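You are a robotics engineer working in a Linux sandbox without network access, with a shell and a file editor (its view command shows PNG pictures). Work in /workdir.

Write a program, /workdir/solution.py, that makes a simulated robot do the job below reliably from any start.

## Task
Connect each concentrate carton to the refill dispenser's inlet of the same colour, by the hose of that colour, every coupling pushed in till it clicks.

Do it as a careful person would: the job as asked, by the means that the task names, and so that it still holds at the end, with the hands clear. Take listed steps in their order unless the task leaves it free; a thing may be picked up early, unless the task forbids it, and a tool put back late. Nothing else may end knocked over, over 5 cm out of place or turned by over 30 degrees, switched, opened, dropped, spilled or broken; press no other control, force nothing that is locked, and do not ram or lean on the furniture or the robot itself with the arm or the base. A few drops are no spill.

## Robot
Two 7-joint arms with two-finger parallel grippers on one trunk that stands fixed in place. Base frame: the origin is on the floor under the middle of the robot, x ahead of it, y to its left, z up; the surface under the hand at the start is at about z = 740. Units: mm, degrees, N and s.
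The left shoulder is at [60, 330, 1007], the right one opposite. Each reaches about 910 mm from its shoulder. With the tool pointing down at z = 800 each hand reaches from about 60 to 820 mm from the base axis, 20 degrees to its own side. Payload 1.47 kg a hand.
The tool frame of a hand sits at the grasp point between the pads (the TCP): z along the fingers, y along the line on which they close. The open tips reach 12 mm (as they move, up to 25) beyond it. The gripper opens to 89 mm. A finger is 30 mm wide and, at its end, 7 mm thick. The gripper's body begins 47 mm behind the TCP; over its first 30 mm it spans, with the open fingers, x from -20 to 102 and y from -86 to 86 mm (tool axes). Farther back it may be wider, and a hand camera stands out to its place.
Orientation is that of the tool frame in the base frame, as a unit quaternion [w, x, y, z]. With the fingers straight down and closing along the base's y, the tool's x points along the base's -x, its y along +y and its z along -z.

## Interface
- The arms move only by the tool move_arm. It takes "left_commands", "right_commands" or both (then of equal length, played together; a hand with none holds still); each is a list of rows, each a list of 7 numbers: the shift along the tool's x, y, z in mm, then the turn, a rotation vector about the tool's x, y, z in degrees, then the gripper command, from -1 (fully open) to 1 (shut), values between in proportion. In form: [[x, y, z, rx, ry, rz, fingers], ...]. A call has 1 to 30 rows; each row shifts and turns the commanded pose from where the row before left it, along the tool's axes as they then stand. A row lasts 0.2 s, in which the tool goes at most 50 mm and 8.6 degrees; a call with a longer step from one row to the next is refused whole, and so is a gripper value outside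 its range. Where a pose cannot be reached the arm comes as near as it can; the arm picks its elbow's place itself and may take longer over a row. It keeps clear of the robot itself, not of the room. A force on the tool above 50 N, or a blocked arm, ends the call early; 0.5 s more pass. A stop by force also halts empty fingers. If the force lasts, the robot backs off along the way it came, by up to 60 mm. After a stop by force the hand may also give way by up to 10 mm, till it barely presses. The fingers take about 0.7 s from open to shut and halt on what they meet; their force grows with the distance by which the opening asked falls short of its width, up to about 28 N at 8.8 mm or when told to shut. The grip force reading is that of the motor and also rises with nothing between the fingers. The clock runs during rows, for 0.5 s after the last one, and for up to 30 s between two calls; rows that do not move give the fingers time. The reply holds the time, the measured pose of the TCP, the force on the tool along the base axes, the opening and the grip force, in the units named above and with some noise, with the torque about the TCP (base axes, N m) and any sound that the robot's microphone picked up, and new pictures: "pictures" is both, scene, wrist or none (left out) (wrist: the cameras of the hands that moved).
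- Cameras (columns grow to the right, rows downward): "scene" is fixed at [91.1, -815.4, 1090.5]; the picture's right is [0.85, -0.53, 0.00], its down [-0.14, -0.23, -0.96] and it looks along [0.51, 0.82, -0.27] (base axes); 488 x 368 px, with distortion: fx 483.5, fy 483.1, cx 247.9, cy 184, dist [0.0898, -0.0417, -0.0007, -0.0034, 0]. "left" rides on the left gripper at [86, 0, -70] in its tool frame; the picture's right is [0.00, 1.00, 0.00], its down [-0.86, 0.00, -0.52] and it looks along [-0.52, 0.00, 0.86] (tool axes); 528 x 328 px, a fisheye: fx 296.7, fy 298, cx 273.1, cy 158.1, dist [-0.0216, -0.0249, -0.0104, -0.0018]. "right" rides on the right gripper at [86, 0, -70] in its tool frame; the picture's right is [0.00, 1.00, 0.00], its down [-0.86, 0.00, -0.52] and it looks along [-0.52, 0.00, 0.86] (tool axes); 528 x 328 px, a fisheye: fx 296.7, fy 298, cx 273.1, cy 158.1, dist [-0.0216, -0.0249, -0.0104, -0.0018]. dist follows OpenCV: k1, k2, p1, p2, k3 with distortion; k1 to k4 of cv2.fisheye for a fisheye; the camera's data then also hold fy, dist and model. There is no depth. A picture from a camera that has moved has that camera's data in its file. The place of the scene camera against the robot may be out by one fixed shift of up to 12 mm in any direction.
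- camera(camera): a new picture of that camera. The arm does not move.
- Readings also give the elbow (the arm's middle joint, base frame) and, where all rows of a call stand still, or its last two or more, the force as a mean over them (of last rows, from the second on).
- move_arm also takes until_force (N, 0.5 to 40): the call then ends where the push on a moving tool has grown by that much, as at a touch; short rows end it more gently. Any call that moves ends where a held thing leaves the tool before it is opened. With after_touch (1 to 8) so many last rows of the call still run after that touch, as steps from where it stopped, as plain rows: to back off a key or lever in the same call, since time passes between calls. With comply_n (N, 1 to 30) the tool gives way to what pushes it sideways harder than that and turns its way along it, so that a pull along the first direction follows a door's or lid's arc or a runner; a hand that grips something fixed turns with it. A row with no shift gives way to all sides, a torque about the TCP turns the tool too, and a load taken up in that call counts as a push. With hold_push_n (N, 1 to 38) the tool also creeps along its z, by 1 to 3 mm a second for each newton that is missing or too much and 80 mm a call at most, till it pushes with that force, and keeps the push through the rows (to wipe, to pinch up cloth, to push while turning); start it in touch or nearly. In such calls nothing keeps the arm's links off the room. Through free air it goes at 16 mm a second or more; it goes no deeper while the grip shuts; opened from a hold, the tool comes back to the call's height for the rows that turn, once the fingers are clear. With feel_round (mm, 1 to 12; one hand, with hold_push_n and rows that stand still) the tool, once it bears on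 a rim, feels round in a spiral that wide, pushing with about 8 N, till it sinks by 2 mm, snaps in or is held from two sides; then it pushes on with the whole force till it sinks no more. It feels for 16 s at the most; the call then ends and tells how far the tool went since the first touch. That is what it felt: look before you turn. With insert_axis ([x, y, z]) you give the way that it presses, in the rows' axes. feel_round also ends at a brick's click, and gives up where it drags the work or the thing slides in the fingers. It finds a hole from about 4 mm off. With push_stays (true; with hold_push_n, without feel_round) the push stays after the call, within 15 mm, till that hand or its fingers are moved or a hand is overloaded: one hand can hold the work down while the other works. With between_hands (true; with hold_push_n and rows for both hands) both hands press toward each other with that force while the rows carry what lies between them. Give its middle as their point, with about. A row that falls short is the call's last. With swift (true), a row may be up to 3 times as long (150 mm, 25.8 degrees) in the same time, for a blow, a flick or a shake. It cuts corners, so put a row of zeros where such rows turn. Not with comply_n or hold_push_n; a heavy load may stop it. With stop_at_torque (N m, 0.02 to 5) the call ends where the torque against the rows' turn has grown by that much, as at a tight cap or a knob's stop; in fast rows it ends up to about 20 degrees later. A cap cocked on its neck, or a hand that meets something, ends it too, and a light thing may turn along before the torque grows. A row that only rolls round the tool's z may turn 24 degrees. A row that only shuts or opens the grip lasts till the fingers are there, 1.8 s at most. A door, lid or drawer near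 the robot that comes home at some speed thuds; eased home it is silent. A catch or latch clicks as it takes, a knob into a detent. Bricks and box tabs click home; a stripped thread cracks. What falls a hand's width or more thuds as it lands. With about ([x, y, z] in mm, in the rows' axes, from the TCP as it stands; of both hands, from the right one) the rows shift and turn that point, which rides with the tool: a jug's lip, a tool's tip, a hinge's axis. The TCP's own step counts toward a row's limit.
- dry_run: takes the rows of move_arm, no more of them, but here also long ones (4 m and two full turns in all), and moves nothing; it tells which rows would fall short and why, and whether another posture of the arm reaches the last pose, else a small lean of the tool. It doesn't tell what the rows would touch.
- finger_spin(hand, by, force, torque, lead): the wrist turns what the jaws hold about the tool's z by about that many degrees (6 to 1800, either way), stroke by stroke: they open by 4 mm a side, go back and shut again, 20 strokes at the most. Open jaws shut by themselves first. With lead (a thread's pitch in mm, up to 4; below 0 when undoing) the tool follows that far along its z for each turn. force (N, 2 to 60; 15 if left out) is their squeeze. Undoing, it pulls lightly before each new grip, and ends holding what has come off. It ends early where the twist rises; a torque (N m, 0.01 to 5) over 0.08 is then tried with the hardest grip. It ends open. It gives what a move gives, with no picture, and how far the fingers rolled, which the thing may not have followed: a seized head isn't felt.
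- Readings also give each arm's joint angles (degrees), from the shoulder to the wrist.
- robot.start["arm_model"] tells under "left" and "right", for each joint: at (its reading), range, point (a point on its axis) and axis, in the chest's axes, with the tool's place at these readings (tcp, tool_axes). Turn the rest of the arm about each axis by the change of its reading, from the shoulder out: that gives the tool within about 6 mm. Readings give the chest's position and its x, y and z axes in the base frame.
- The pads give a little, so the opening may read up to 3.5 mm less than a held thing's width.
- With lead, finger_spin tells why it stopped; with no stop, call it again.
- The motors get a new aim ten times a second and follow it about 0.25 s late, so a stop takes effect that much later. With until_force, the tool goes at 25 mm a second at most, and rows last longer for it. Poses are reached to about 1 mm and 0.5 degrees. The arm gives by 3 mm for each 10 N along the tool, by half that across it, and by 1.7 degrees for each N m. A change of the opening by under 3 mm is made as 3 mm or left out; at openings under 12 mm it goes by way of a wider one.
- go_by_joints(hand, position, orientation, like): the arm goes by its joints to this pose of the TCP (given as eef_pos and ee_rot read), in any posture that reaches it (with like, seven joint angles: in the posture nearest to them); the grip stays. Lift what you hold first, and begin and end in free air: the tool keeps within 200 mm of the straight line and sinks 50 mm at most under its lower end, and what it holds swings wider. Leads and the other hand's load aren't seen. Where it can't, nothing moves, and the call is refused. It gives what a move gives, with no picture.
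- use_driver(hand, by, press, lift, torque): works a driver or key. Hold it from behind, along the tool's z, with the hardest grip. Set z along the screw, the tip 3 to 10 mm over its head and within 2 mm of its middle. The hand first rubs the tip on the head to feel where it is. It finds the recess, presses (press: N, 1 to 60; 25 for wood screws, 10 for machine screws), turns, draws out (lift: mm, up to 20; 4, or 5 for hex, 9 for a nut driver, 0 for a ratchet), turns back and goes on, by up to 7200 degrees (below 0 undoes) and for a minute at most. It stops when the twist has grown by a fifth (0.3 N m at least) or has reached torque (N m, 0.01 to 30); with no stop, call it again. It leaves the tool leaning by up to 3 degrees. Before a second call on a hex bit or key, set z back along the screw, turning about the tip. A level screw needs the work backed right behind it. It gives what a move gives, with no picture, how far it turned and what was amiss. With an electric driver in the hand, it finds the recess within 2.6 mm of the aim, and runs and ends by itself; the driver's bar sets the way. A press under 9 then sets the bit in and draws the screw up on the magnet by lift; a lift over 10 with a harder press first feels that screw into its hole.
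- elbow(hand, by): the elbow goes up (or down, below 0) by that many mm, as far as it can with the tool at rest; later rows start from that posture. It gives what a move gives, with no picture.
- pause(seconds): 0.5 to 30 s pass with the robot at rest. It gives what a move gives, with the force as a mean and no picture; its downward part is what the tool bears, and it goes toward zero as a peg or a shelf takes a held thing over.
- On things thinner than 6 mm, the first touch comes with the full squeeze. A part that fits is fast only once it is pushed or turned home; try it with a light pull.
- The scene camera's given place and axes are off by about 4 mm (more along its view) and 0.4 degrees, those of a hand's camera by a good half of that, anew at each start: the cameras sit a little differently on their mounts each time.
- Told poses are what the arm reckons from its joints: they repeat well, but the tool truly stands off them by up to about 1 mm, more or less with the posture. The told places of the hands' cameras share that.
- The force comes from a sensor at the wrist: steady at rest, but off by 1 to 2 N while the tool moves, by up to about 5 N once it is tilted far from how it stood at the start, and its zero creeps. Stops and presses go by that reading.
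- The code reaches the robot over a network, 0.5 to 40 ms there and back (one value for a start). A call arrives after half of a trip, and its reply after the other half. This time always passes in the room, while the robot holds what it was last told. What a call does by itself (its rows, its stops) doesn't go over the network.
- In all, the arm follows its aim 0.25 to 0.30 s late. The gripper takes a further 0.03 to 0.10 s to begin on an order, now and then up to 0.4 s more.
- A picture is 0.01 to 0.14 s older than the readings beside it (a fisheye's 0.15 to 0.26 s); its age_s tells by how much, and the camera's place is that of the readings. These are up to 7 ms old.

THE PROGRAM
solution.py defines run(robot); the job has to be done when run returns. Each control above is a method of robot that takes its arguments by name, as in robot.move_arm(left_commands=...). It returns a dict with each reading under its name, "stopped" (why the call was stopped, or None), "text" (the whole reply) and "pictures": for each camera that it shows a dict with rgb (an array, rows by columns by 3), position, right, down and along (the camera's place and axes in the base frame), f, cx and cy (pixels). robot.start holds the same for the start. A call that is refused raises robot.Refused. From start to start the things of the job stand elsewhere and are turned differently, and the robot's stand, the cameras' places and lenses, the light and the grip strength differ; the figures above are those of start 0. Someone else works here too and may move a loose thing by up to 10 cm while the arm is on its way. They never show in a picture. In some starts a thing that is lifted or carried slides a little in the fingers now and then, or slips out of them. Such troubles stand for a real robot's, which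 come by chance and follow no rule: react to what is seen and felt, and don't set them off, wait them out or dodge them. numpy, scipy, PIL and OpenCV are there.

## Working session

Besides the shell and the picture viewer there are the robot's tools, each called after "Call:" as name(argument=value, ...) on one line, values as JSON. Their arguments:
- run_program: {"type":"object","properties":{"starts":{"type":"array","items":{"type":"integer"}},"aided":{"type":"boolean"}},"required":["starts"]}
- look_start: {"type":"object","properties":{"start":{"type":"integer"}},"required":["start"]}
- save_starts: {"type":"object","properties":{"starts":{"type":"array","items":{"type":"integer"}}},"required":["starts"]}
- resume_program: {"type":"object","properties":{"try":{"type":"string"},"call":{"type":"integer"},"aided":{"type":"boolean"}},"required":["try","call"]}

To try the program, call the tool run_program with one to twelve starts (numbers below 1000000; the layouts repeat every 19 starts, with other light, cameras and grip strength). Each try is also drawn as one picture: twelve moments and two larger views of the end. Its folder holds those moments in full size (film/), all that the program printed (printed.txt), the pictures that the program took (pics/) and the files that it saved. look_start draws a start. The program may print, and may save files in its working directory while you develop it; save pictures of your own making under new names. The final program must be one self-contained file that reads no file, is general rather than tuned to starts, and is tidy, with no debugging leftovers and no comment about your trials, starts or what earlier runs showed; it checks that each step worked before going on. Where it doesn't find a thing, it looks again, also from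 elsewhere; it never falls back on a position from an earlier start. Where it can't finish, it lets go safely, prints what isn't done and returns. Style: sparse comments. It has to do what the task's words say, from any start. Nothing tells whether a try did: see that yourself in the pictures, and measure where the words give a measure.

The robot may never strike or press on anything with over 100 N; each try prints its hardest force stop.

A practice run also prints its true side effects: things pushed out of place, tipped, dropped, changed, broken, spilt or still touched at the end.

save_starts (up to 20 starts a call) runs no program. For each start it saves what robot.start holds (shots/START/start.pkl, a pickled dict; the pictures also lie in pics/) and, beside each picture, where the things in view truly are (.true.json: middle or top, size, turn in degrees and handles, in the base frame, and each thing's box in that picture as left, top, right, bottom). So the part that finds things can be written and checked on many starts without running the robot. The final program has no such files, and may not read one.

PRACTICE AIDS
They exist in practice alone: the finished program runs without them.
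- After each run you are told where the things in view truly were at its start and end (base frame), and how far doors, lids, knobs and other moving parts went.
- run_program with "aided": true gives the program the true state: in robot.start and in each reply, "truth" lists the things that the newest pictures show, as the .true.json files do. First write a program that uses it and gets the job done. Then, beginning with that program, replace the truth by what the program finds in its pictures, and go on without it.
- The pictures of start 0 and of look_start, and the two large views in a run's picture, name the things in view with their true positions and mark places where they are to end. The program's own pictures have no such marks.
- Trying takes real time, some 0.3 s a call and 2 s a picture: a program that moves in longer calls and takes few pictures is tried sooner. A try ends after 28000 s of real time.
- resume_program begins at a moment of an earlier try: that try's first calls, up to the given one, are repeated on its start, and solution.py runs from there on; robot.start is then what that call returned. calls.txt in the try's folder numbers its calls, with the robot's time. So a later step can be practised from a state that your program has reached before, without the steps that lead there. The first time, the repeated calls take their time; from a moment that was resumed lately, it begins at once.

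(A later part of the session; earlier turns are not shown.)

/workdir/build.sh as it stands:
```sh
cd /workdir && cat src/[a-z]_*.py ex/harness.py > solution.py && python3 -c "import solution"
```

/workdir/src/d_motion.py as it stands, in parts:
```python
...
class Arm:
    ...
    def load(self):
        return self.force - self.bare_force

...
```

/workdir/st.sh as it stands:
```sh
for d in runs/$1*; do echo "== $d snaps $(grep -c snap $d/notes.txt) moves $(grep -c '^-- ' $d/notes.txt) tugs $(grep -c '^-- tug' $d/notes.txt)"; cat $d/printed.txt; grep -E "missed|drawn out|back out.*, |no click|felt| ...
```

```bash
cd /workdir && cat > t38.py <<'EOF'
import json,glob,sys,numpy as np
run=sys.argv[1]
calls={int(l.split()[0]):(float(l.split()[1]),l.split()[3]) for l in open(f'runs/{run}/calls.txt')}
rows=[]
for f in glob.glob(f'runs/{run}/pics/*.json'):
    n,h=f.split('/')[-1][:-5].split('_')[:2]
    if h=='scene':continue
    j=json.load(open(f))
    if 'position' not in j: continue
    r,d,a=(np.array(j[k]) for k in('right','down','along'))
    x=-0.857*d-0.515*a;z=-0.515*d+0.857*a
    tcp=np.array(j['position'])-86*x+70*z
    rows.append((int(n),h,tcp))
rows.sort(key=lambda r:r[0])
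last=None;line=''
for n,h,t in rows:
    if t[2]>975: continue
    if last is None or n-last>2: print(line);line=''
    line+=' %d%s(%d,%d,%d)'%(n,h[0],*t);last=n
print(line)
EOF
python3 t38.py 028_start193; cat ex/harness.py
```

```text
 3r(410,-269,955) 5r(410,-88,955)
 9l(411,269,955) 10l(410,89,954)
 24l(403,122,905) 25l(375,164,850) 27l(390,75,850) 28l(367,117,841)
 59l(458,300,907) 60l(426,337,882) 61l(448,250,882) 63l(422,290,872)
 93l(498,378,886) 94l(450,333,857) 95l(498,288,885) 97l(454,243,906) 99l(425,283,882) 100l(444,195,882) 101l(420,236,872)
 115l(503,332,801)
 154r(491,-115,908) 155r(470,-69,882) 156r(471,-160,883) 157r(456,-114,872)
 186l(437,374,909) 187l(394,400,853) 188l(445,326,853) 189l(408,355,844)
 215r(497,-39,887) 216r(448,-85,856) 217r(497,-130,886) 219r(484,-36,905) 220r(456,4,880) 221r(472,-83,881) 222r(449,-41,870)
 236r(502,-85,801)
 278l(497,0,885) 279l(449,-44,856) 280l(497,-90,885) 282l(469,174,906) 283l(455,221,881) 284l(442,132,881) 285l(435,178,871)
 302l(504,-47,802)
 409l(499,287,886) 410l(449,243,857) 411l(498,197,885)
 414l(466,225,907) 415l(418,238,882) 416l(488,181,882) 417l(443,198,872)
 428l(501,242,801)
 521l(497,198,886) 522l(450,153,857) 523l(497,107,886) 525l(513,90,906) 526l(513,139,881) 527l(475,57,881) 528l(481,103,871)
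 540l(502,152,801)
 579r(497,80,886) 580r(449,34,856) 581r(497,-10,886) 583r(434,54,905) 584r(447,71,882) 586r(447,70,881) 587r(384,51,850) 588r(411,77,843) 590r(411,77,843)
 604r(503,34,800)
 645l(498,119,886) 646l(449,75,857) 647l(498,29,885) 649l(481,-2,904) 650l(487,46,880) 651l(441,-30,880) 652l(452,15,870)
 666l(504,73,802)
 821r(497,42,886) 822r(449,-3,857) 823r(497,-50,886) 825r(474,-214,906) 826r(467,-166,880) 827r(443,-253,880) 828r(441,-206,871)
 842r(504,-4,800)
 959r(444,-225,906) 961r(453,-178,851) 962r(402,-251,851) 963r(415,-206,841)
 986r(438,13,920) 987r(393,31,865) 988r(457,-32,866) 989r(414,-11,855)
 1014r(457,-267,905) 1015r(436,-222,880) 1016r(438,-312,881) 1017r(422,-268,870)
 1042r(499,40,886) 1043r(451,-5,855) 1044r(500,-49,885) 1046r(459,-220,906) 1047r(438,-175,881) 1048r(439,-265,881) 1049r(424,-220,870)
 1070r(461,-221,905) 1071r(439,-177,881) 1072r(443,-267,880) 1073r(426,-222,870)
 1098r(499,39,885) 1099r(451,-5,855) 1100r(498,-51,886) 1102r(456,-132,907) 1103r(432,-89,883) 1104r(440,-178,883) 1105r(422,-135,874)
 1119r(502,-4,800)
 1161r(497,-118,886) 1162r(450,-162,857) 1163r(497,-208,885) 1165r(450,-264,905) 1166r(473,-220,880) 1167r(402,-277,881) 1168r(428,-237,870)
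 1181r(502,-165,801)
 1218r(497,-208,886) 1219r(449,-252,857) 1220r(498,-297,886) 1222r(498,-192,905) 1223r(498,-143,879) 1224r(461,-224,879) 1225r(466,-178,869)
 1239r(502,-255,801)


# ---- development harness ----
import pickle, time, traceback
LOG, NOTES, SCENES = [], [], []
class Spy:
    def __init__(s, robot):
        s._r = robot; s.start = robot.start; s.Refused = robot.Refused; LOG.append(('start', {}, robot.start))
    def __getattr__(s, name):
        f = getattr(s._r, name)
        def g(**kw):
            r = f(**kw); q = dict(r)
            if q.get('pictures'):
                q['pictures'] = {h: dict(p, rgb=cv2.imencode('.jpg', np.asarray(p['rgb']), [1, 97, cv2.IMWRITE_JPEG_SAMPLING_FACTOR, cv2.IMWRITE_JPEG_SAMPLING_FACTOR_444])[1]) for h, p in q['pictures'].items()}
            LOG.append((name, kw, q)); return r
        return g
_run = run
def run(robot):
    t = time.process_time()
    try:
        _run(Spy(robot))
    except Exception:
        print(traceback.format_exc()[-900:])
    finally:
        pickle.dump(LOG, open('log.pkl', 'wb')); pickle.dump(SCENES, open('scenes.pkl', 'wb'))
        open('notes.txt', 'w').write('\n'.join(NOTES) + '\ncpu %.0f calls %d\n' % (time.process_time() - t, len(LOG)))
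def note(*a):
    with np.printoptions(precision=1, suppress=True, linewidth=300):
        NOTES.append(' '.join(str(x) for x in a).replace('np.float64', '').replace('array', ''))
def keep(scene):
    X, Y = np.meshgrid(np.arange(scene.face + 15, scene.face - 330, -1.6), np.mean(scene.row_span) + np.arange(430, -390, -1.6), indexing='ij')
    P = np.stack([X, Y, X * 0 + 748], -1); best = np.full(X.shape, 1e9); im = np.zeros(X.shape + (3,))
    for v in scene.views:
        uv = v.project(P); d = np.linalg.norm(P - v.origin - [90, 0, 0], axis=-1) + 1e6 * (sample(v.clear, uv) < .99)
        m = d < best; im[m] = sample(v.rgb, uv)[m]; best = np.minimum(best, d)
    SCENES.append(dict(call=len(LOG), im=(255 * (im / 255) ** .75).astype(np.uint8), corner=(X[0, 0], Y[0, 0]), sockets=[dict(vars(s), centre=s.centre.copy()) for s in scene.sockets],
                       ends=[dict(vars(e), socket=scene.sockets.index(e.socket) if e.socket else None) for e in scene.ends]))
def describe(layout, plan):
    N = [c[:2] + str(k) for c in COLOURS for k in (1, 2)]
    ends, spots, seats, counts = (p[0] for p in schedule(layout, plan[None]))
    return '%.1f ' % plan_costs(layout, plan[None])[0] + ' '.join('%s%s%d' % (N[e], '~' if p >= 0 else '>', layout.park_ys[p] if p >= 0 else layout.sockets[s]) for e, p, s, c in zip(ends, spots, seats, counts) if c) \
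        + ' | ' + ' '.join(N[a] + '/' + N[b] for a, b in np.argwhere(layout.over) if layout.movable[b] or layout.movable[b ^ 1]) + ' | ' + ' '.join('%s:%.1f' % (n, h) for n, h in zip(N, layout.hindrances) if h > .3)
```

```bash
cd /workdir && grep -n camera runs/028_start193/calls.txt | tr '\n' ';'; echo; sed -n 555,580p runs/028_start193/calls.txt | tr '\n' ';'; echo; python3 - <<'EOF'
import json,cv2,numpy as np
ims=[]
for n in (583,584,586,587,588,590):
    j=json.load(open(f'/workdir/runs/028_start193/pics/{n}_right.json'))
    r,d,a=(np.array(j[k]) for k in('right','down','along'))
    x=-0.857*d-0.515*a;z=-0.515*d+0.857*a
    print(n,j['position'],'x',x.round(2),'y',r.round(2),'z',z.round(2), 'yaw',np.degrees(np.arctan2(-r[0],r[1])).round())
    ims.append(cv2.imread(f'/workdir/runs/028_start193/pics/{n}_right.png'))
cv2.imwrite('/workdir/v/a.png',np.vstack([np.hstack(ims[:3]),np.hstack(ims[3:])]))
EOF
```

```text
89:89 224.0 s camera;198:198 454.9 s camera;260:260 569.2 s camera;381:381 739.8 s camera;489:489 895.8 s camera;534:534 966.6 s camera;538:538 971.0 s camera;551:551 992.5 s camera;611:611 1092.1 s camera;784:784 1336.9 s camera;1055:1055 1823.9 s camera;1116:1116 1924.3 s camera;1173:1173 2019.7 s camera;
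555 997.1 s move_arm;556 998.3 s move_arm;557 999.4 s move_arm;558 1000.5 s move_arm;559 1001.6 s move_arm;560 1002.8 s move_arm;561 1003.9 s move_arm;562 1005.0 s move_arm;563 1006.1 s move_arm;564 1007.3 s move_arm;565 1008.4 s move_arm;566 1009.5 s move_arm;567 1010.6 s move_arm;568 1011.8 s move_arm;569 1012.9 s move_arm;570 1014.0 s move_arm;571 1015.1 s move_arm;572 1016.3 s move_arm;573 1017.4 s move_arm;574 1018.5 s move_arm;575 1019.7 s move_arm;576 1020.8 s move_arm;577 1021.9 s move_arm;578 1023.7 s move_arm;579 1027.4 s move_arm;580 1029.1 s move_arm;
583 [389.1, 141.9, 955.9] x [-0.45  0.87 -0.21] y [ 0.89  0.46 -0.  ] z [ 0.09 -0.19 -0.98] yaw -63.0
584 [401.2, 158.9, 933.8] x [-0.46  0.87 -0.2 ] y [ 0.88  0.47 -0.  ] z [ 0.09 -0.18 -0.98] yaw -62.0
586 [401.9, 157.7, 932.1] x [-0.45  0.87 -0.2 ] y [ 0.89  0.46 -0.  ] z [ 0.09 -0.18 -0.98] yaw -62.0
587 [338.8, 139.2, 900.3] x [-0.45  0.87 -0.21] y [0.89 0.46 0.  ] z [ 0.1  -0.19 -0.98] yaw -62.0
588 [366.1, 165.3, 893.5] x [-0.45  0.87 -0.21] y [0.89 0.46 0.  ] z [ 0.1  -0.19 -0.98] yaw -63.0
590 [366.0, 164.9, 893.6] x [-0.45  0.87 -0.21] y [0.89 0.46 0.  ] z [ 0.1  -0.19 -0.98] yaw -63.0
```

View /workdir/v/a.png

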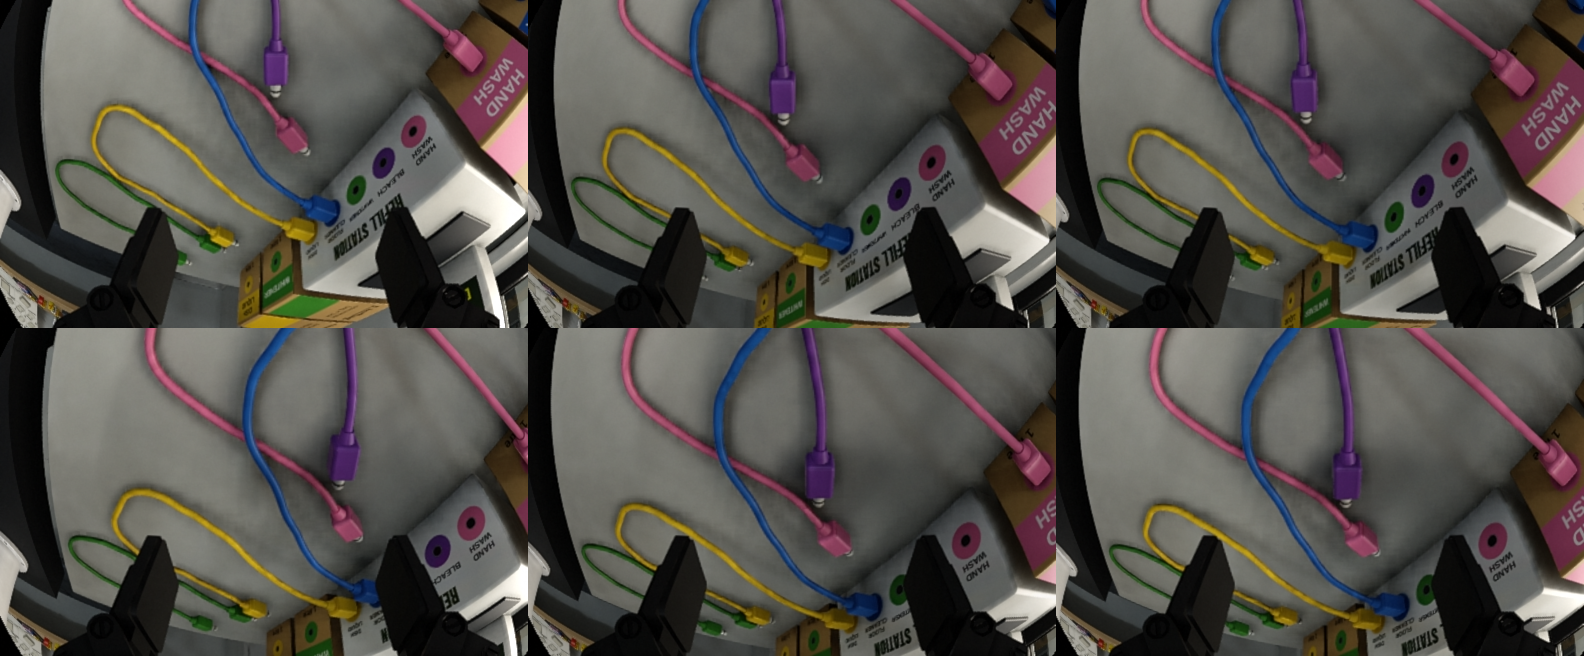

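```bash
cd /workdir && cp solution.py solution_028.py && sh build.sh && echo ok
```

```text
ok
```

Call:
run_program(starts=[193])

```text
start 193: the program ran to its end; ended at 1795 s after 930 calls; force stops 0; side effects: none; picture: runs/029_start193/film.png
truly, at the start (base frame, mm): purple hose middle [273.0, 68.0, 744.0]; purple hose coupling middle [403.0, 124.0, 749.0], turned -83.0 degrees; purple hose coupling middle [413.0, 45.0, 749.0], turned -83.0 degrees; blue hose middle [316.0, 304.0, 744.0]; blue hose coupling middle [436.0, 379.0, 749.0], turned -75.0 degrees; blue hose coupling middle [457.0, 301.0, 749.0], turned -75.0 degrees; pink hose middle [356.0, 57.0, 745.0]; pink hose coupling middle [494.0, 97.0, 749.0], turned -96.0 degrees; pink hose coupling middle [486.0, 17.0, 749.0], turned -96.0 degrees; green hose middle [329.0, -209.0, 744.0]; green hose coupling middle [441.0, -288.0, 749.0], turned -109.0 degrees; green hose coupling middle [475.0, -215.0, 749.0], turned -106.0 degrees; yellow hose middle [354.0, -78.0, 744.0]; yellow hose coupling middle [493.0, -115.0, 749.0], turned -89.0 degrees; yellow hose coupling middle [486.0, -35.0, 749.0], turned -88.0 degrees; whitener carton middle [632.0, -165.0, 790.0], turned -90.0 degrees
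truly, at the end (base frame, mm): purple hose middle [424.0, 185.0, 758.0]; purple hose coupling middle [539.0, 334.0, 780.0], turned -89.0 degrees; purple hose coupling middle [539.0, 36.0, 780.0], turned -91.0 degrees; blue hose middle [421.0, 101.0, 765.0]; blue hose coupling middle [539.0, 244.0, 780.0], turned -88.0 degrees; blue hose coupling middle [539.0, -44.0, 780.0], turned -91.0 degrees; pink hose middle [409.0, 96.0, 759.0]; pink hose coupling middle [539.0, 155.0, 780.0], turned -90.0 degrees; pink hose coupling middle [539.0, 75.0, 780.0], turned -89.0 degrees; green hose middle [407.0, -84.0, 760.0]; green hose coupling middle [539.0, -165.0, 780.0], turned -90.0 degrees; green hose coupling middle [539.0, -5.0, 780.0], turned -90.0 degrees; yellow hose middle [408.0, -168.0, 759.0]; yellow hose coupling middle [539.0, -255.0, 780.0], turned -90.0 degrees; yellow hose coupling middle [539.0, -85.0, 780.0], turned -90.0 degrees; bleach carton middle [633.0, 335.0, 790.0], turned -90.0 degrees
Done: every coupling has clicked in.
```

```bash
cd /workdir && cat > solution.py <<'EOF'
def run(robot):
    s = robot.start
    print(s.get("stopped")); print(str(s.get("text"))[:1500])
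    for k, v in s.items():
        if k not in ("pictures", "text", "arm_model"): print(k, v)
EOF
sed -n 526,540p runs/028_start193/calls.txt | tr '\n' ';'
```

```text
526 954.4 s move_arm;527 956.3 s move_arm;528 958.3 s move_arm;529 960.3 s move_arm;530 962.7 s move_arm;531 964.5 s move_arm;532 965.3 s move_arm;533 966.6 s move_arm;534 966.6 s camera;535 968.6 s move_arm;536 969.6 s move_arm;537 970.9 s move_arm;538 971.0 s camera;539 972.4 s move_arm;540 974.9 s move_arm;
```

Call:
resume_program(try="028_start193", call=532)

```text
start 193: the program ran to its end; ended at 965 s after 0 calls; force stops 0; side effects: none; picture: runs/030_start193/film.png
truly, at the start (base frame, mm): purple hose middle [273.0, 68.0, 744.0]; purple hose coupling middle [403.0, 124.0, 749.0], turned -83.0 degrees; purple hose coupling middle [413.0, 45.0, 749.0], turned -83.0 degrees; blue hose middle [316.0, 304.0, 744.0]; blue hose coupling middle [436.0, 379.0, 749.0], turned -75.0 degrees; blue hose coupling middle [457.0, 301.0, 749.0], turned -75.0 degrees; pink hose middle [356.0, 57.0, 745.0]; pink hose coupling middle [494.0, 97.0, 749.0], turned -96.0 degrees; pink hose coupling middle [486.0, 17.0, 749.0], turned -96.0 degrees; green hose middle [329.0, -209.0, 744.0]; green hose coupling middle [441.0, -288.0, 749.0], turned -109.0 degrees; green hose coupling middle [475.0, -215.0, 749.0], turned -106.0 degrees; yellow hose middle [354.0, -78.0, 744.0]; yellow hose coupling middle [493.0, -115.0, 749.0], turned -89.0 degrees; yellow hose coupling middle [486.0, -35.0, 749.0], turned -88.0 degrees; whitener carton middle [632.0, -165.0, 790.0], turned -90.0 degrees
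truly, at the end (base frame, mm): purple hose middle [381.0, 244.0, 752.0]; purple hose coupling middle [539.0, 335.0, 780.0], turned -90.0 degrees; purple hose coupling middle [434.0, 55.0, 749.0], turned -152.0 degrees; blue hose middle [421.0, 101.0, 762.0]; blue hose coupling middle [539.0, 244.0, 780.0], turned -89.0 degrees; blue hose coupling middle [539.0, -44.0, 780.0], turned -92.0 degrees; pink hose middle [381.0, 104.0, 751.0]; pink hose coupling middle [539.0, 155.0, 780.0], turned -90.0 degrees; pink hose coupling middle [480.0, 2.0, 749.0], turned -117.0 degrees; green hose middle [329.0, -209.0, 744.0]; green hose coupling middle [441.0, -288.0, 749.0], turned -109.0 degrees; green hose coupling middle [475.0, -215.0, 749.0], turned -106.0 degrees; yellow hose middle [383.0, -101.0, 752.0]; yellow hose coupling middle [484.0, -189.0, 749.0], turned -108.0 degrees; yellow hose coupling middle [539.0, -85.0, 780.0], turned -90.0 degrees; refill dispenser middle [633.0, -5.0, 875.0], turned -90.0 degrees
None
time: 965.3
left_eef_pos: [380.1, 419.4, 1030.4]
left_ee_rot: [0.0, 0.0, 1.0, 0.002]
left_ft_force: [0.5, -0.3, -0.4]
left_wrist_torque: [0.05, 0.09, -0.01]
left_width: 88.4
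left_grasp_force: 0.0
left_joint angles: [44.9, -44.4, -43.8, 131.6, -29.3, 84.5, -166.4]
left_elbow: [-40.1, 481.1, 1242.8]
right_eef_pos: [446.7, 71.4, 881.8]
right_ee_rot: [0.086, 0.514, 0.852, -0.052]
right_ft_force: [-0.6, 0.7, 0.2]
right_wrist_torque: [-0.07, -0.06, 0.01]
right_width: 88.7
right_grasp_force: 0.1
right_joint angles: [175.3, -66.3, -91.9, 93.0, -72.2, 97.0, -30.8]
right_elbow: [331.9, -300.0, 1122.9]
right hand out of reach, approached as far as the arm can: row 1 (row 1: joint 1 at its end (1 is at the shoulder); short by 5.0 mm and 0.0 degrees)
right joints allow a turn about the tool's z of: [200.0, -140.0]
chest position: [-0.1, 0.2, 1007.1]
chest axes: [[1.0, -0.0001, 0.0001], [0.0001, 1.0, -0.0002], [-0.0001, 0.0002, 1.0]]
stopped None
time 965.3
left_eef_pos [380.1, 419.4, 1030.4]
left_ee_rot [0.0, 0.0, 1.0, 0.002]
left_ft_force [0.5, -0.3, -0.4]
left_wrist_torque [0.05, 0.09, -0.01]
left_width 88.4
left_grasp_force 0.0
left_joint angles [44.9, -44.4, -43.8, 131.6, -29.3, 84.5, -166.4]
left_elbow [-40.1, 481.1, 1242.8]
right_eef_pos [446.7, 71.4, 881.8]
right_ee_rot [0.086, 0.514, 0.852, -0.052]
right_ft_force [-0.6, 0.7, 0.2]
right_wrist_torque [-0.07, -0.06, 0.01]
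right_width 88.7
right_grasp_force 0.1
right_joint angles [175.3, -66.3, -91.9, 93.0, -72.2, 97.0, -30.8]
right_elbow [331.9, -300.0, 1122.9]
right hand out of reach, approached as far as the arm can row 1 (row 1: joint 1 at its end (1 is at the shoulder); short by 5.0 mm and 0.0 degrees)
right joints allow a turn about the tool's z of [200.0, -140.0]
chest position [-0.1, 0.2, 1007.1]
chest axes [[1.0, -0.0001, 0.0001], [0.0001, 1.0, -0.0002], [-0.0001, 0.0002, 1.0]]
```

```bash
cd /workdir && sh st.sh 029 && cat > t39.py <<'EOF'
import sys
L=[l.split() for l in open(f'/workdir/runs/{sys.argv[1]}/calls.txt')]
a,b=int(sys.argv[2]),int(sys.argv[3]);out=''
for p,l in zip(L,L[1:]):
    n=int(l[0])
    if a<=n<=b:
        d=float(l[1])-float(p[1])
        tag='' if l[3]=='move_arm' else l[3][:3].upper()
        out+=(' [%d]'%n if n%10==0 else '')+' %.1f%s'%(d,tag)
print(out)
EOF
python3 t39.py 028_start193 1 1207
```

```text
== runs/029_start193 snaps 10 moves 21 tugs 2
Done: every coupling has clicked in.
   probe back 0.9 [-0.5  0.2  0.2]
   regrip 18.0
FAILED pick
   probe back -0.4 [-0.6  0.5 -0.2]
FAILED carry
 1.8 2.3 2.6 2.6 2.0 2.3 2.6 2.6 [10] 1.9 3.5 2.2 2.5 2.2 3.2 9.2DRY 2.3 2.0 1.9 [20] 2.0 2.0 1.7 2.3 5.9 1.4 0.9 2.7 5.9 0.8 [30] 1.9 2.7 1.3 4.8 1.5 0.9 2.3 3.7 2.2 2.5 [40] 2.3 3.2 9.3DRY 1.5 1.9 2.0 2.0 2.0 1.4 3.7 [50] 3.0 1.3 0.9 2.9 5.7 0.7 2.0 2.7 1.3 4.9 [60] 1.8 0.9 1.9 3.8 2.3 2.5 2.2 3.2 9.5DRY 1.3 [70] 1.9 2.0 2.0 1.4 1.9 2.0 2.2 2.0 1.4 3.8 [80] 2.9 1.1 1.1 1.4 0.9 2.7 4.7 2.6 0.9 0.0CAM [90] 1.2 1.1 1.1 1.2 1.1 1.1 1.1 1.2 1.1 1.1 [100] 1.1 1.2 1.1 1.1 1.1 1.2 1.1 1.1 1.1 1.2 [110] 1.1 1.1 1.3 4.0 1.5 0.9 1.3 3.9 2.3 2.4 [120] 2.3 3.2 8.3DRY 2.3 2.7 1.9 2.2 2.0 1.5 3.7 [130] 2.9 1.2 1.3 0.9 2.7 2.9 0.8 1.9 2.7 1.3 [140] 5.0 1.5 0.9 2.5 2.1GO_ 3.1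 2.2 2.5 2.2 3.2 [150] 8.7DRY 1.7 2.0 1.9 2.0 2.0 1.5 2.5 2.9 1.5 [160] 0.9 2.8 4.9 0.7 1.9 2.8 1.3 4.9 1.7 1.0 [170] 2.3 3.8 2.3 2.4 2.3 3.2 8.0DRY 2.1 2.7 2.0 [180] 2.0 1.5 1.9 2.0 2.0 2.0 1.5 3.7 2.9 1.1 [190] 1.2 1.1 1.5 0.9 2.8 2.5 2.3 0.9 0.1CAM 1.2 [200] 1.1 1.1 1.1 1.2 1.1 1.1 1.1 1.2 1.1 1.1 [210] 1.1 1.2 1.1 1.1 1.1 1.2 1.1 1.1 1.1 1.2 [220] 1.1 1.1 1.1 1.2 1.1 1.7 3.8 1.5 0.9 3.1 [230] 3.9 2.2 2.5 2.2 3.2 6.5DRY 3.5 2.6 2.0 2.0 [240] 2.8 2.6 2.0 2.2 2.0 1.5 3.7 2.9 1.1 1.4 [250] 0.9 2.7 6.5 3.8 0.7 2.3 1.0 1.1 1.1 1.1 [260] 0.0CAM 1.2 1.0 1.1 2.7 0.8 1.1 0.9 1.1 1.2 [270] 1.1 1.1 1.1 1.2 1.1 1.1 1.1 1.2 0.9 0.9 [280] 0.9 1.0 1.1 0.9 1.0 0.9 0.9 1.1 1.0 1.1 [290] 1.1 1.1 1.2 1.1 1.1 1.1 1.2 1.1 1.1 1.1 [300] 1.2 1.1 1.1 1.1 1.2 1.1 1.1 1.1 1.2 1.1 [310] 1.1 1.1 1.2 1.1 1.1 1.1 1.2 1.1 1.1 1.1 [320] 1.2 1.1 1.1 1.1 1.2 1.1 1.1 1.1 1.2 1.1 [330] 1.1 1.8 1.3 1.1 1.3 1.2 1.1 1.1 1.1 1.2 [340] 1.1 1.1 1.1 1.2 1.1 1.1 1.1 1.2 1.1 1.1 [350] 1.2 1.3 3.7 1.7 1.1 3.5 3.9 2.2 2.5 2.2 [360] 3.3 6.3DRY 1.6 1.9 2.0 2.0 2.2 1.7 2.0 2.2 [370] 2.0 1.5 3.7 2.9 1.4 0.9 2.5 2.3 2.6 0.9 [380] 1.1 0.0CAM 1.5 0.9 2.5 0.7 1.1 0.9 1.2 1.1 [390] 1.1 1.2 1.1 1.1 1.1 1.2 1.1 1.1 1.2 1.1 [400] 1.1 1.1 1.2 1.1 1.1 1.1 1.2 1.1 1.1 1.1 [410] 1.2 1.1 1.1 1.1 1.2 1.1 1.1 1.1 1.2 1.1 [420] 1.1 1.1 1.2 1.1 1.1 1.1 1.2 1.1 1.1 1.2 [430] 1.1 1.1 1.1 1.8 1.1 1.1 1.4 1.1 1.1 1.1 [440] 1.2 1.1 1.1 1.1 1.2 1.1 1.1 1.1 1.2 1.1 [450] 1.1 1.1 1.2 1.1 1.1 1.1 1.2 1.1 1.1 1.8 [460] 3.7 1.5 0.9 1.6 3.9 2.2 2.5 2.2 3.3 5.2DRY [470] 1.9 1.9 2.0 2.0 1.5 2.1 2.2 2.2 2.0 1.4 [480] 3.8 2.9 1.3 1.3 2.8 2.9 2.5 0.9 1.2 0.0CAM [490] 1.2 1.1 1.1 1.2 1.1 1.1 1.2 1.1 1.1 1.1 [500] 1.1 1.2 1.1 1.1 1.2 1.1 1.1 1.1 1.1 1.2 [510] 1.1 1.1 1.2 1.1 1.7 3.7 1.8 0.9 1.9 1.3GO_ [520] 3.9 2.2 2.5 2.2 2.5 4.2DRY 2.7 1.9 2.0 2.0 [530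] 2.4 1.8 0.8 1.3 0.0CAM 2.0 1.0 1.3 0.1CAM 1.4 [540] 2.5 2.9 1.5 0.9 2.8 3.3 0.7 2.4 0.9 1.1 [550] 1.1 0.0CAM 1.3 1.1 1.1 1.1 1.2 1.1 1.1 1.1 [560] 1.2 1.1 1.1 1.1 1.2 1.1 1.1 1.1 1.2 1.1 [570] 1.1 1.1 1.2 1.1 1.1 1.2 1.1 1.1 1.8 3.7 [580] 1.7 0.9 2.8 1.7GO_ 3.1 2.2 2.5 2.3 3.2 3.1DRY [590] 2.3 1.9 2.0 2.0 1.7 1.9 2.0 2.2 2.0 1.4 [600] 3.8 2.9 1.3 0.9 2.8 3.3 2.5 1.0 1.1 1.1 [610] 1.1 0.0CAM 1.5 0.9 2.3 0.7 1.3 0.9 1.1 1.2 [620] 1.1 1.1 1.2 1.1 1.1 1.1 1.0 0.9 0.9 0.9 [630] 1.0 0.9 0.9 0.9 1.0 1.1 0.9 1.1 1.2 1.1 [640] 1.1 1.1 1.2 1.1 1.1 0.9 1.0 0.9 0.9 1.2 [650] 0.9 0.9 0.9 1.0 1.1 0.9 1.1 1.2 1.1 1.1 [660] 1.1 1.2 1.1 1.1 1.1 1.2 0.9 0.9 0.9 1.0 [670] 1.1 0.9 1.0 0.9 0.9 1.3 1.0 1.1 1.1 1.1 [680] 1.1 1.2 1.1 1.1 1.2 1.1 0.9 0.9 1.0 0.9 [690] 1.1 0.9 0.9 1.0 0.9 1.1 1.0 1.1 1.1 1.1 [700] 0.8 17.3 1.3 1.1 1.2 1.1 1.1 1.1 1.2 1.1 [710] 1.1 1.1 1.2 1.1 1.1 1.1 1.2 1.1 1.1 1.1 [720] 1.2 1.1 1.1 1.0 1.1 1.2 1.1 1.1 1.1 1.2 [730] 1.7 1.5 1.1 1.4 1.1 1.1 1.1 1.2 1.1 1.1 [740] 1.1 1.2 1.1 1.1 1.2 1.1 1.1 1.1 1.2 1.1 [750] 1.1 1.7 3.8 1.5 0.9 3.1 3.9 2.3 2.4 2.3 [760] 3.2 1.7DRY 3.3 2.6 2.0 2.0 1.7 1.9 2.0 2.2 [770] 2.0 1.5 3.8 4.9 1.3 1.0 2.7 6.5 3.0 0.7 [780] 2.5 0.9 1.2 1.1 0.0CAM 1.0 0.9 1.1 1.2 1.1 [790] 1.1 1.1 1.2 1.1 1.1 1.1 1.2 0.9 0.9 0.9 [800] 1.0 1.9 0.9 0.9 0.9 0.9 1.0 0.9 1.1 1.2 [810] 1.1 1.1 1.1 1.2 1.1 1.1 1.1 1.0 0.9 0.9 [820] 0.9 1.0 0.9 0.9 1.0 0.9 1.1 0.9 1.1 1.2 [830] 1.1 1.1 1.1 1.2 1.1 1.1 1.1 1.2 0.9 0.9 [840] 1.0 0.9 1.1 0.9 1.0 0.9 0.9 1.1 0.9 1.2 [850] 1.1 1.1 1.1 1.2 1.1 1.1 1.1 1.2 0.9 0.9 [860] 1.0 0.9 1.1 0.9 0.9 0.9 1.0 1.1 0.9 0.7 [870] 5.3 1.3 1.2 1.1 1.1 1.1 1.0 0.9 0.9 1.0 [880] 1.1 0.9 0.9 1.0 0.9 3.3 3.0 1.3 4.9 1.7 [890] 1.0 3.2 3.9 2.3 2.4 2.3 3.2 1.8DRY 1.9 2.7 [900] 2.0 2.0 2.0 1.4 2.6 2.9 1.3 0.9 2.8 3.9 [910] 0.7 1.9 2.8 1.3 4.9 1.7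 1.0 1.3 3.1 2.3 [920] 2.4 2.3 3.2 1.7DRY 3.5 2.7 2.0 2.0 2.0 1.4 [930] 2.4 3.5 1.3 0.9 2.2 6.5 3.5 0.7 2.0 2.8 [940] 1.4 4.9 1.7 0.9 1.6 3.1 2.2 2.5 2.2 2.5 [950] 1.6DRY 1.9 1.9 2.0 2.2 2.0 1.5 3.7 2.9 1.2 [960] 1.3 0.9 2.7 2.6 0.7 1.9 2.8 1.3 4.9 1.7 [970] 1.0 1.1 3.1 2.3 2.4 2.3 3.2 1.5DRY 3.3 2.7 [980] 2.0 1.9 1.7 1.9 2.0 2.0 2.0 1.4 3.8 2.9 [990] 1.1 1.3 1.0 1.9 1.1 1.3 3.3 1.6 1.0 2.3 [1000] 3.9 2.2 2.5 2.3 3.2 1.5DRY 2.7 1.9 2.0 2.0 [1010] 2.0 1.4 3.8 2.9 1.3 0.9 2.8 4.3 0.7 1.9 [1020] 2.8 1.3 4.9 1.7 1.1 2.6 2.1GO_ 3.1 2.3 2.4 [1030] 2.3 3.2 1.7DRY 3.3 1.9 2.0 2.0 1.4 1.9 2.0 [1040] 2.0 1.9 1.5 3.7 3.0 1.3 0.9 3.5 5.9 0.7 [1050] 2.6 0.9 1.1 1.2 1.1 0.0CAM 1.0 0.9 1.2 1.1 [1060] 1.1 1.1 1.2 1.1 1.1 1.1 1.2 1.1 1.1 1.1 [1070] 1.2 1.1 1.1 1.1 1.2 1.1 1.1 1.1 1.2 1.1 [1080] 1.1 1.1 1.2 1.1 1.7 3.9 1.6 1.0 2.6 3.1 [1090] 2.2 2.5 2.2 3.2 1.2DRY 2.7 1.9 2.0 2.0 2.3 [1100] 2.5 2.0 2.2 2.0 1.4 3.7 3.0 1.3 0.9 2.7 [1110] 4.6 2.5 0.9 1.1 1.2 1.1 0.0CAM 1.2 1.1 1.2 [1120] 1.1 1.1 1.1 1.1 1.2 1.1 1.1 1.2 1.1 1.1 [1130] 1.1 1.1 1.2 1.1 1.1 1.2 1.1 1.1 1.1 1.1 [1140] 2.2 3.7 1.8 0.9 2.7 3.9 2.2 2.4 2.3 3.2 [1150] 0.8DRY 2.2 2.0 1.9 2.0 1.6 2.0 1.9 2.0 2.0 [1160] 1.4 3.6 4.3 1.1 1.4 0.9 2.7 3.5 2.5 1.0 [1170] 1.1 1.1 1.2 0.0CAM 1.2 1.1 1.1 1.1 1.2 1.1 [1180] 1.1 1.1 1.2 1.1 1.1 1.1 1.2 1.1 1.1 1.1 [1190] 1.2 1.1 1.1 1.1 1.2 1.1 1.1 1.1 1.8 3.7 [1200] 1.7 0.9 1.6 3.1 2.2 2.5 2.2 2.6
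```

```bash
cd /workdir && cat > solution.py <<'EOF'
import cv2, numpy as np
def run(robot):
    s = robot.start
    print(s.get("stopped")); print("\n".join(l for l in str(s.get("text")).splitlines() if not l.startswith(("chest", "left_"))))
    for cam in ("right", "scene"):
        r = robot.camera(camera=cam)
        print([(t["name"], t.get("centre"), t.get("yaw")) for t in r.get("truth", []) if "green" in t["name"]])
EOF
```

```text
(no output)
```

Call:
resume_program(try="028_start193", call=870, aided=true)

```text
start 193: the program ran to its end; ended at 1443 s after 2 calls; force stops 1, the hardest at 128 N; side effects: green hose b is still touched; picture: runs/031_start193/film.png
truly, at the start (base frame, mm): purple hose middle [273.0, 68.0, 744.0]; purple hose coupling middle [403.0, 124.0, 749.0], turned -83.0 degrees; purple hose coupling middle [413.0, 45.0, 749.0], turned -83.0 degrees; blue hose middle [316.0, 304.0, 744.0]; blue hose coupling middle [436.0, 379.0, 749.0], turned -75.0 degrees; blue hose coupling middle [457.0, 301.0, 749.0], turned -75.0 degrees; pink hose middle [356.0, 57.0, 745.0]; pink hose coupling middle [494.0, 97.0, 749.0], turned -96.0 degrees; pink hose coupling middle [486.0, 17.0, 749.0], turned -96.0 degrees; green hose middle [329.0, -209.0, 744.0]; green hose coupling middle [441.0, -288.0, 749.0], turned -109.0 degrees; green hose coupling middle [475.0, -215.0, 749.0], turned -106.0 degrees; yellow hose middle [354.0, -78.0, 744.0]; yellow hose coupling middle [493.0, -115.0, 749.0], turned -89.0 degrees; yellow hose coupling middle [486.0, -35.0, 749.0], turned -88.0 degrees; whitener carton middle [632.0, -165.0, 790.0], turned -90.0 degrees
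truly, at the end (base frame, mm): purple hose middle [424.0, 185.0, 757.0]; purple hose coupling middle [539.0, 335.0, 780.0], turned -89.0 degrees; purple hose coupling middle [539.0, 36.0, 780.0], turned -91.0 degrees; blue hose middle [421.0, 100.0, 763.0]; blue hose coupling middle [539.0, 244.0, 780.0], turned -88.0 degrees; blue hose coupling middle [539.0, -44.0, 780.0], turned -92.0 degrees; pink hose middle [400.0, 110.0, 756.0]; pink hose coupling middle [539.0, 155.0, 780.0], turned -90.0 degrees; pink hose coupling middle [527.0, 70.0, 753.0], turned -97.0 degrees; green hose middle [375.0, -91.0, 753.0]; green hose coupling middle [443.0, -265.0, 749.0], turned -143.0 degrees; green hose coupling middle [533.0, -5.0, 778.0], turned -90.0 degrees; yellow hose middle [390.0, -98.0, 751.0]; yellow hose coupling middle [497.0, -191.0, 749.0], turned -112.0 degrees; yellow hose coupling middle [539.0, -84.0, 780.0], turned -90.0 degrees; refill dispenser middle [634.0, -5.0, 875.0], turned -90.0 degrees
None
time: 1443.2
right_eef_pos: [517.3, -6.1, 797.5]
right_ee_rot: [0.137, 0.0, 0.991, 0.008]
right_ft_force: [-8.8, 0.2, 2.2]
right_mean force: [-6.86, -0.24, -0.22]
right_wrist_torque: [0.06, 0.19, 0.15]
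right_width: 18.0
right_grasp_force: 28.0
right_joint angles: [70.4, 28.9, -33.3, 119.8, 14.1, 23.5, -150.2]
right_elbow: [148.1, -170.1, 1241.7]
right joints allow a turn about the tool's z of: [360.0, -70.0]
the right tool went since the first touch: [4.2, -0.9, 1.1]
stops so far: 1, the hardest at 128 N
[('green hose', [375.0, -91.0, 753.0], None), ('green hose coupling', [443.0, -265.0, 749.0], -143.0), ('green hose coupling', [533.0, -5.0, 778.0], -90.0)]
[('green hose', [375.0, -91.0, 753.0], None), ('green hose coupling', [443.0, -265.0, 749.0], -143.0), ('green hose coupling', [533.0, -5.0, 778.0], -90.0)]
```

```bash
cd /workdir && cat > solution.py <<'EOF'
import cv2, numpy as np
def run(robot):
    s = robot.start
    print(s.get("stopped")); print("\n".join(l for l in str(s.get("text")).splitlines() if not l.startswith(("chest", "right_"))))
    for cam in ("left", "scene"):
        r = robot.camera(camera=cam)
    print([(t["name"], t.get("centre"), t.get("yaw")) for t in r.get("truth", []) if "pink" in t["name"]])
EOF
```

```text
(no output)
```

Call:
resume_program(try="028_start193", call=723, aided=true)

```text
start 193: the program ran to its end; ended at 1230 s after 2 calls; force stops 0; side effects: pink hose b is still touched; picture: runs/032_start193/film.png
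truly, at the start (base frame, mm): purple hose middle [273.0, 68.0, 744.0]; purple hose coupling middle [403.0, 124.0, 749.0], turned -83.0 degrees; purple hose coupling middle [413.0, 45.0, 749.0], turned -83.0 degrees; blue hose middle [316.0, 304.0, 744.0]; blue hose coupling middle [436.0, 379.0, 749.0], turned -75.0 degrees; blue hose coupling middle [457.0, 301.0, 749.0], turned -75.0 degrees; pink hose middle [356.0, 57.0, 745.0]; pink hose coupling middle [494.0, 97.0, 749.0], turned -96.0 degrees; pink hose coupling middle [486.0, 17.0, 749.0], turned -96.0 degrees; green hose middle [329.0, -209.0, 744.0]; green hose coupling middle [441.0, -288.0, 749.0], turned -109.0 degrees; green hose coupling middle [475.0, -215.0, 749.0], turned -106.0 degrees; yellow hose middle [354.0, -78.0, 744.0]; yellow hose coupling middle [493.0, -115.0, 749.0], turned -89.0 degrees; yellow hose coupling middle [486.0, -35.0, 749.0], turned -88.0 degrees; whitener carton middle [632.0, -165.0, 790.0], turned -90.0 degrees
truly, at the end (base frame, mm): purple hose middle [424.0, 186.0, 759.0]; purple hose coupling middle [539.0, 335.0, 780.0], turned -89.0 degrees; purple hose coupling middle [539.0, 36.0, 780.0], turned -92.0 degrees; blue hose middle [420.0, 101.0, 765.0]; blue hose coupling middle [539.0, 244.0, 780.0], turned -88.0 degrees; blue hose coupling middle [539.0, -44.0, 780.0], turned -92.0 degrees; pink hose middle [402.0, 110.0, 760.0]; pink hose coupling middle [539.0, 155.0, 780.0], turned -90.0 degrees; pink hose coupling middle [526.0, 72.0, 798.0], turned -92.0 degrees; green hose middle [329.0, -209.0, 744.0]; green hose coupling middle [441.0, -288.0, 749.0], turned -109.0 degrees; green hose coupling middle [475.0, -215.0, 749.0], turned -106.0 degrees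; yellow hose middle [383.0, -101.0, 751.0]; yellow hose coupling middle [484.0, -189.0, 749.0], turned -108.0 degrees; yellow hose coupling middle [539.0, -85.0, 780.0], turned -90.0 degrees; hand wash carton middle [633.0, 155.0, 790.0], turned -90.0 degrees
None
time: 1229.8
left_eef_pos: [513.8, 70.9, 816.6]
left_ee_rot: [0.18, 0.015, 0.983, 0.014]
left_ft_force: [-37.7, -2.2, -3.9]
left_mean force: [-37.66, -2.33, -3.82]
left_wrist_torque: [0.13, 0.7, -0.02]
left_width: 18.0
left_grasp_force: 27.2
left_joint angles: [35.8, 15.8, -5.2, 130.2, -31.8, 19.6, -121.9]
left_elbow: [168.0, 258.0, 1274.9]
left joints allow a turn about the tool's z of: [60.0, -360.0]
[('pink hose', [402.0, 110.0, 760.0], None), ('pink hose coupling', [539.0, 155.0, 780.0], -90.0), ('pink hose coupling', [526.0, 72.0, 798.0], -92.0)]
```

```bash
cd /workdir && python3 - <<'EOF'
import json,cv2,numpy as np
ims=[]
for n,h in ((115,'left'),(302,'left'),(428,'left'),(540,'left'),(666,'left'),(236,'right'),(842,'right'),(1119,'right')):
    j=json.load(open(f'/workdir/runs/028_start193/pics/{n}_{h}.json'))
    im=cv2.imread(f'/workdir/runs/028_start193/pics/{n}_{h}.png')
    im=cv2.resize(im[60:300,170:380],None,fx=1.9,fy=1.9,interpolation=cv2.INTER_CUBIC)
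    im=(255*(im/255.)**.75).astype(np.uint8)
    cv2.putText(im,f'{n}{h[0]}',(4,16),0,.6,(0,255,255),1);ims.append(im)
cv2.imwrite('/workdir/v/a.png',np.vstack([np.hstack(ims[:4]),np.hstack(ims[4:])]))
EOF
grep -n "in hand\|probe\|regrip\|snap\|no click" runs/029_start193/notes.txt | cut -c1-140; ls runs/028_start193/pics | grep -E "^(66[0-9]|6[7-9][0-9]|7[0-9][0-9])_" | tr '\n' ' '
```

```text
8:   in hand [ 0.3  0.  -0. ] 1.25 2.0
9:   heard snap push 24 touch 4.3 depth 14.9 [-26.7   1.7   4.2]
21:   in hand [-0.3  0.  -0.2] -0.25 3.0
22:   heard snap push 21 touch 5.3 depth 16.1 [-24.2  -0.8   3.6]
50:   in hand [-0.   0.  -0.4] 0.75 -5.0
51:   heard snap push 22 touch 3.6 depth 14.4 [-27.4   0.8   7.5]
58:   in hand [0.7 0.  0.6] -2.5 3.0
60:   probe back 0.9 [-0.5  0.2  0.2]
61:   regrip 18.0
62:   heard snap push 33 touch 4.4 depth 9.4 [-28.8   0.    3.2]
69:   in hand [-0.7  0.  -0.1] -0.25 3.0
70:   heard snap push 23 touch 3.9 depth 14.4 [-26.4  -1.3   2.6]
81:   in hand [-0.2  0.   0.4] 0.75 2.0
82:   heard snap push 23 touch 1.2 depth 11.7 [-26.6  -2.2   5.6]
95:   in hand [-0.1 -0.  -0.2] 1.5 -3.0
96:   heard snap push 22 touch 2.5 depth 14.1 [-26.7   0.1   6.4]
103:   in hand [-0.4  0.  -0.2] 0.75 0.0
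104:   heard snap push 21 touch 3.8 depth 15.2 [-24.9  -0.1   5.5]
124:   in hand [ 0.2 -0.  -0.4] 2.0 0.0
126:   probe back -0.4 [-0.6  0.5 -0.2]
127:   heard snap push 20 touch 3.9 depth 13.7 [-24.3   2.1   4.1]
147:   in hand [-0.3 -0.   0.3] 0.75 -1.0
148:   heard snap push 20 touch 4.0 depth 15.2 [-24.2   1.7   5.2]
666_left.json 666_left.png 
```

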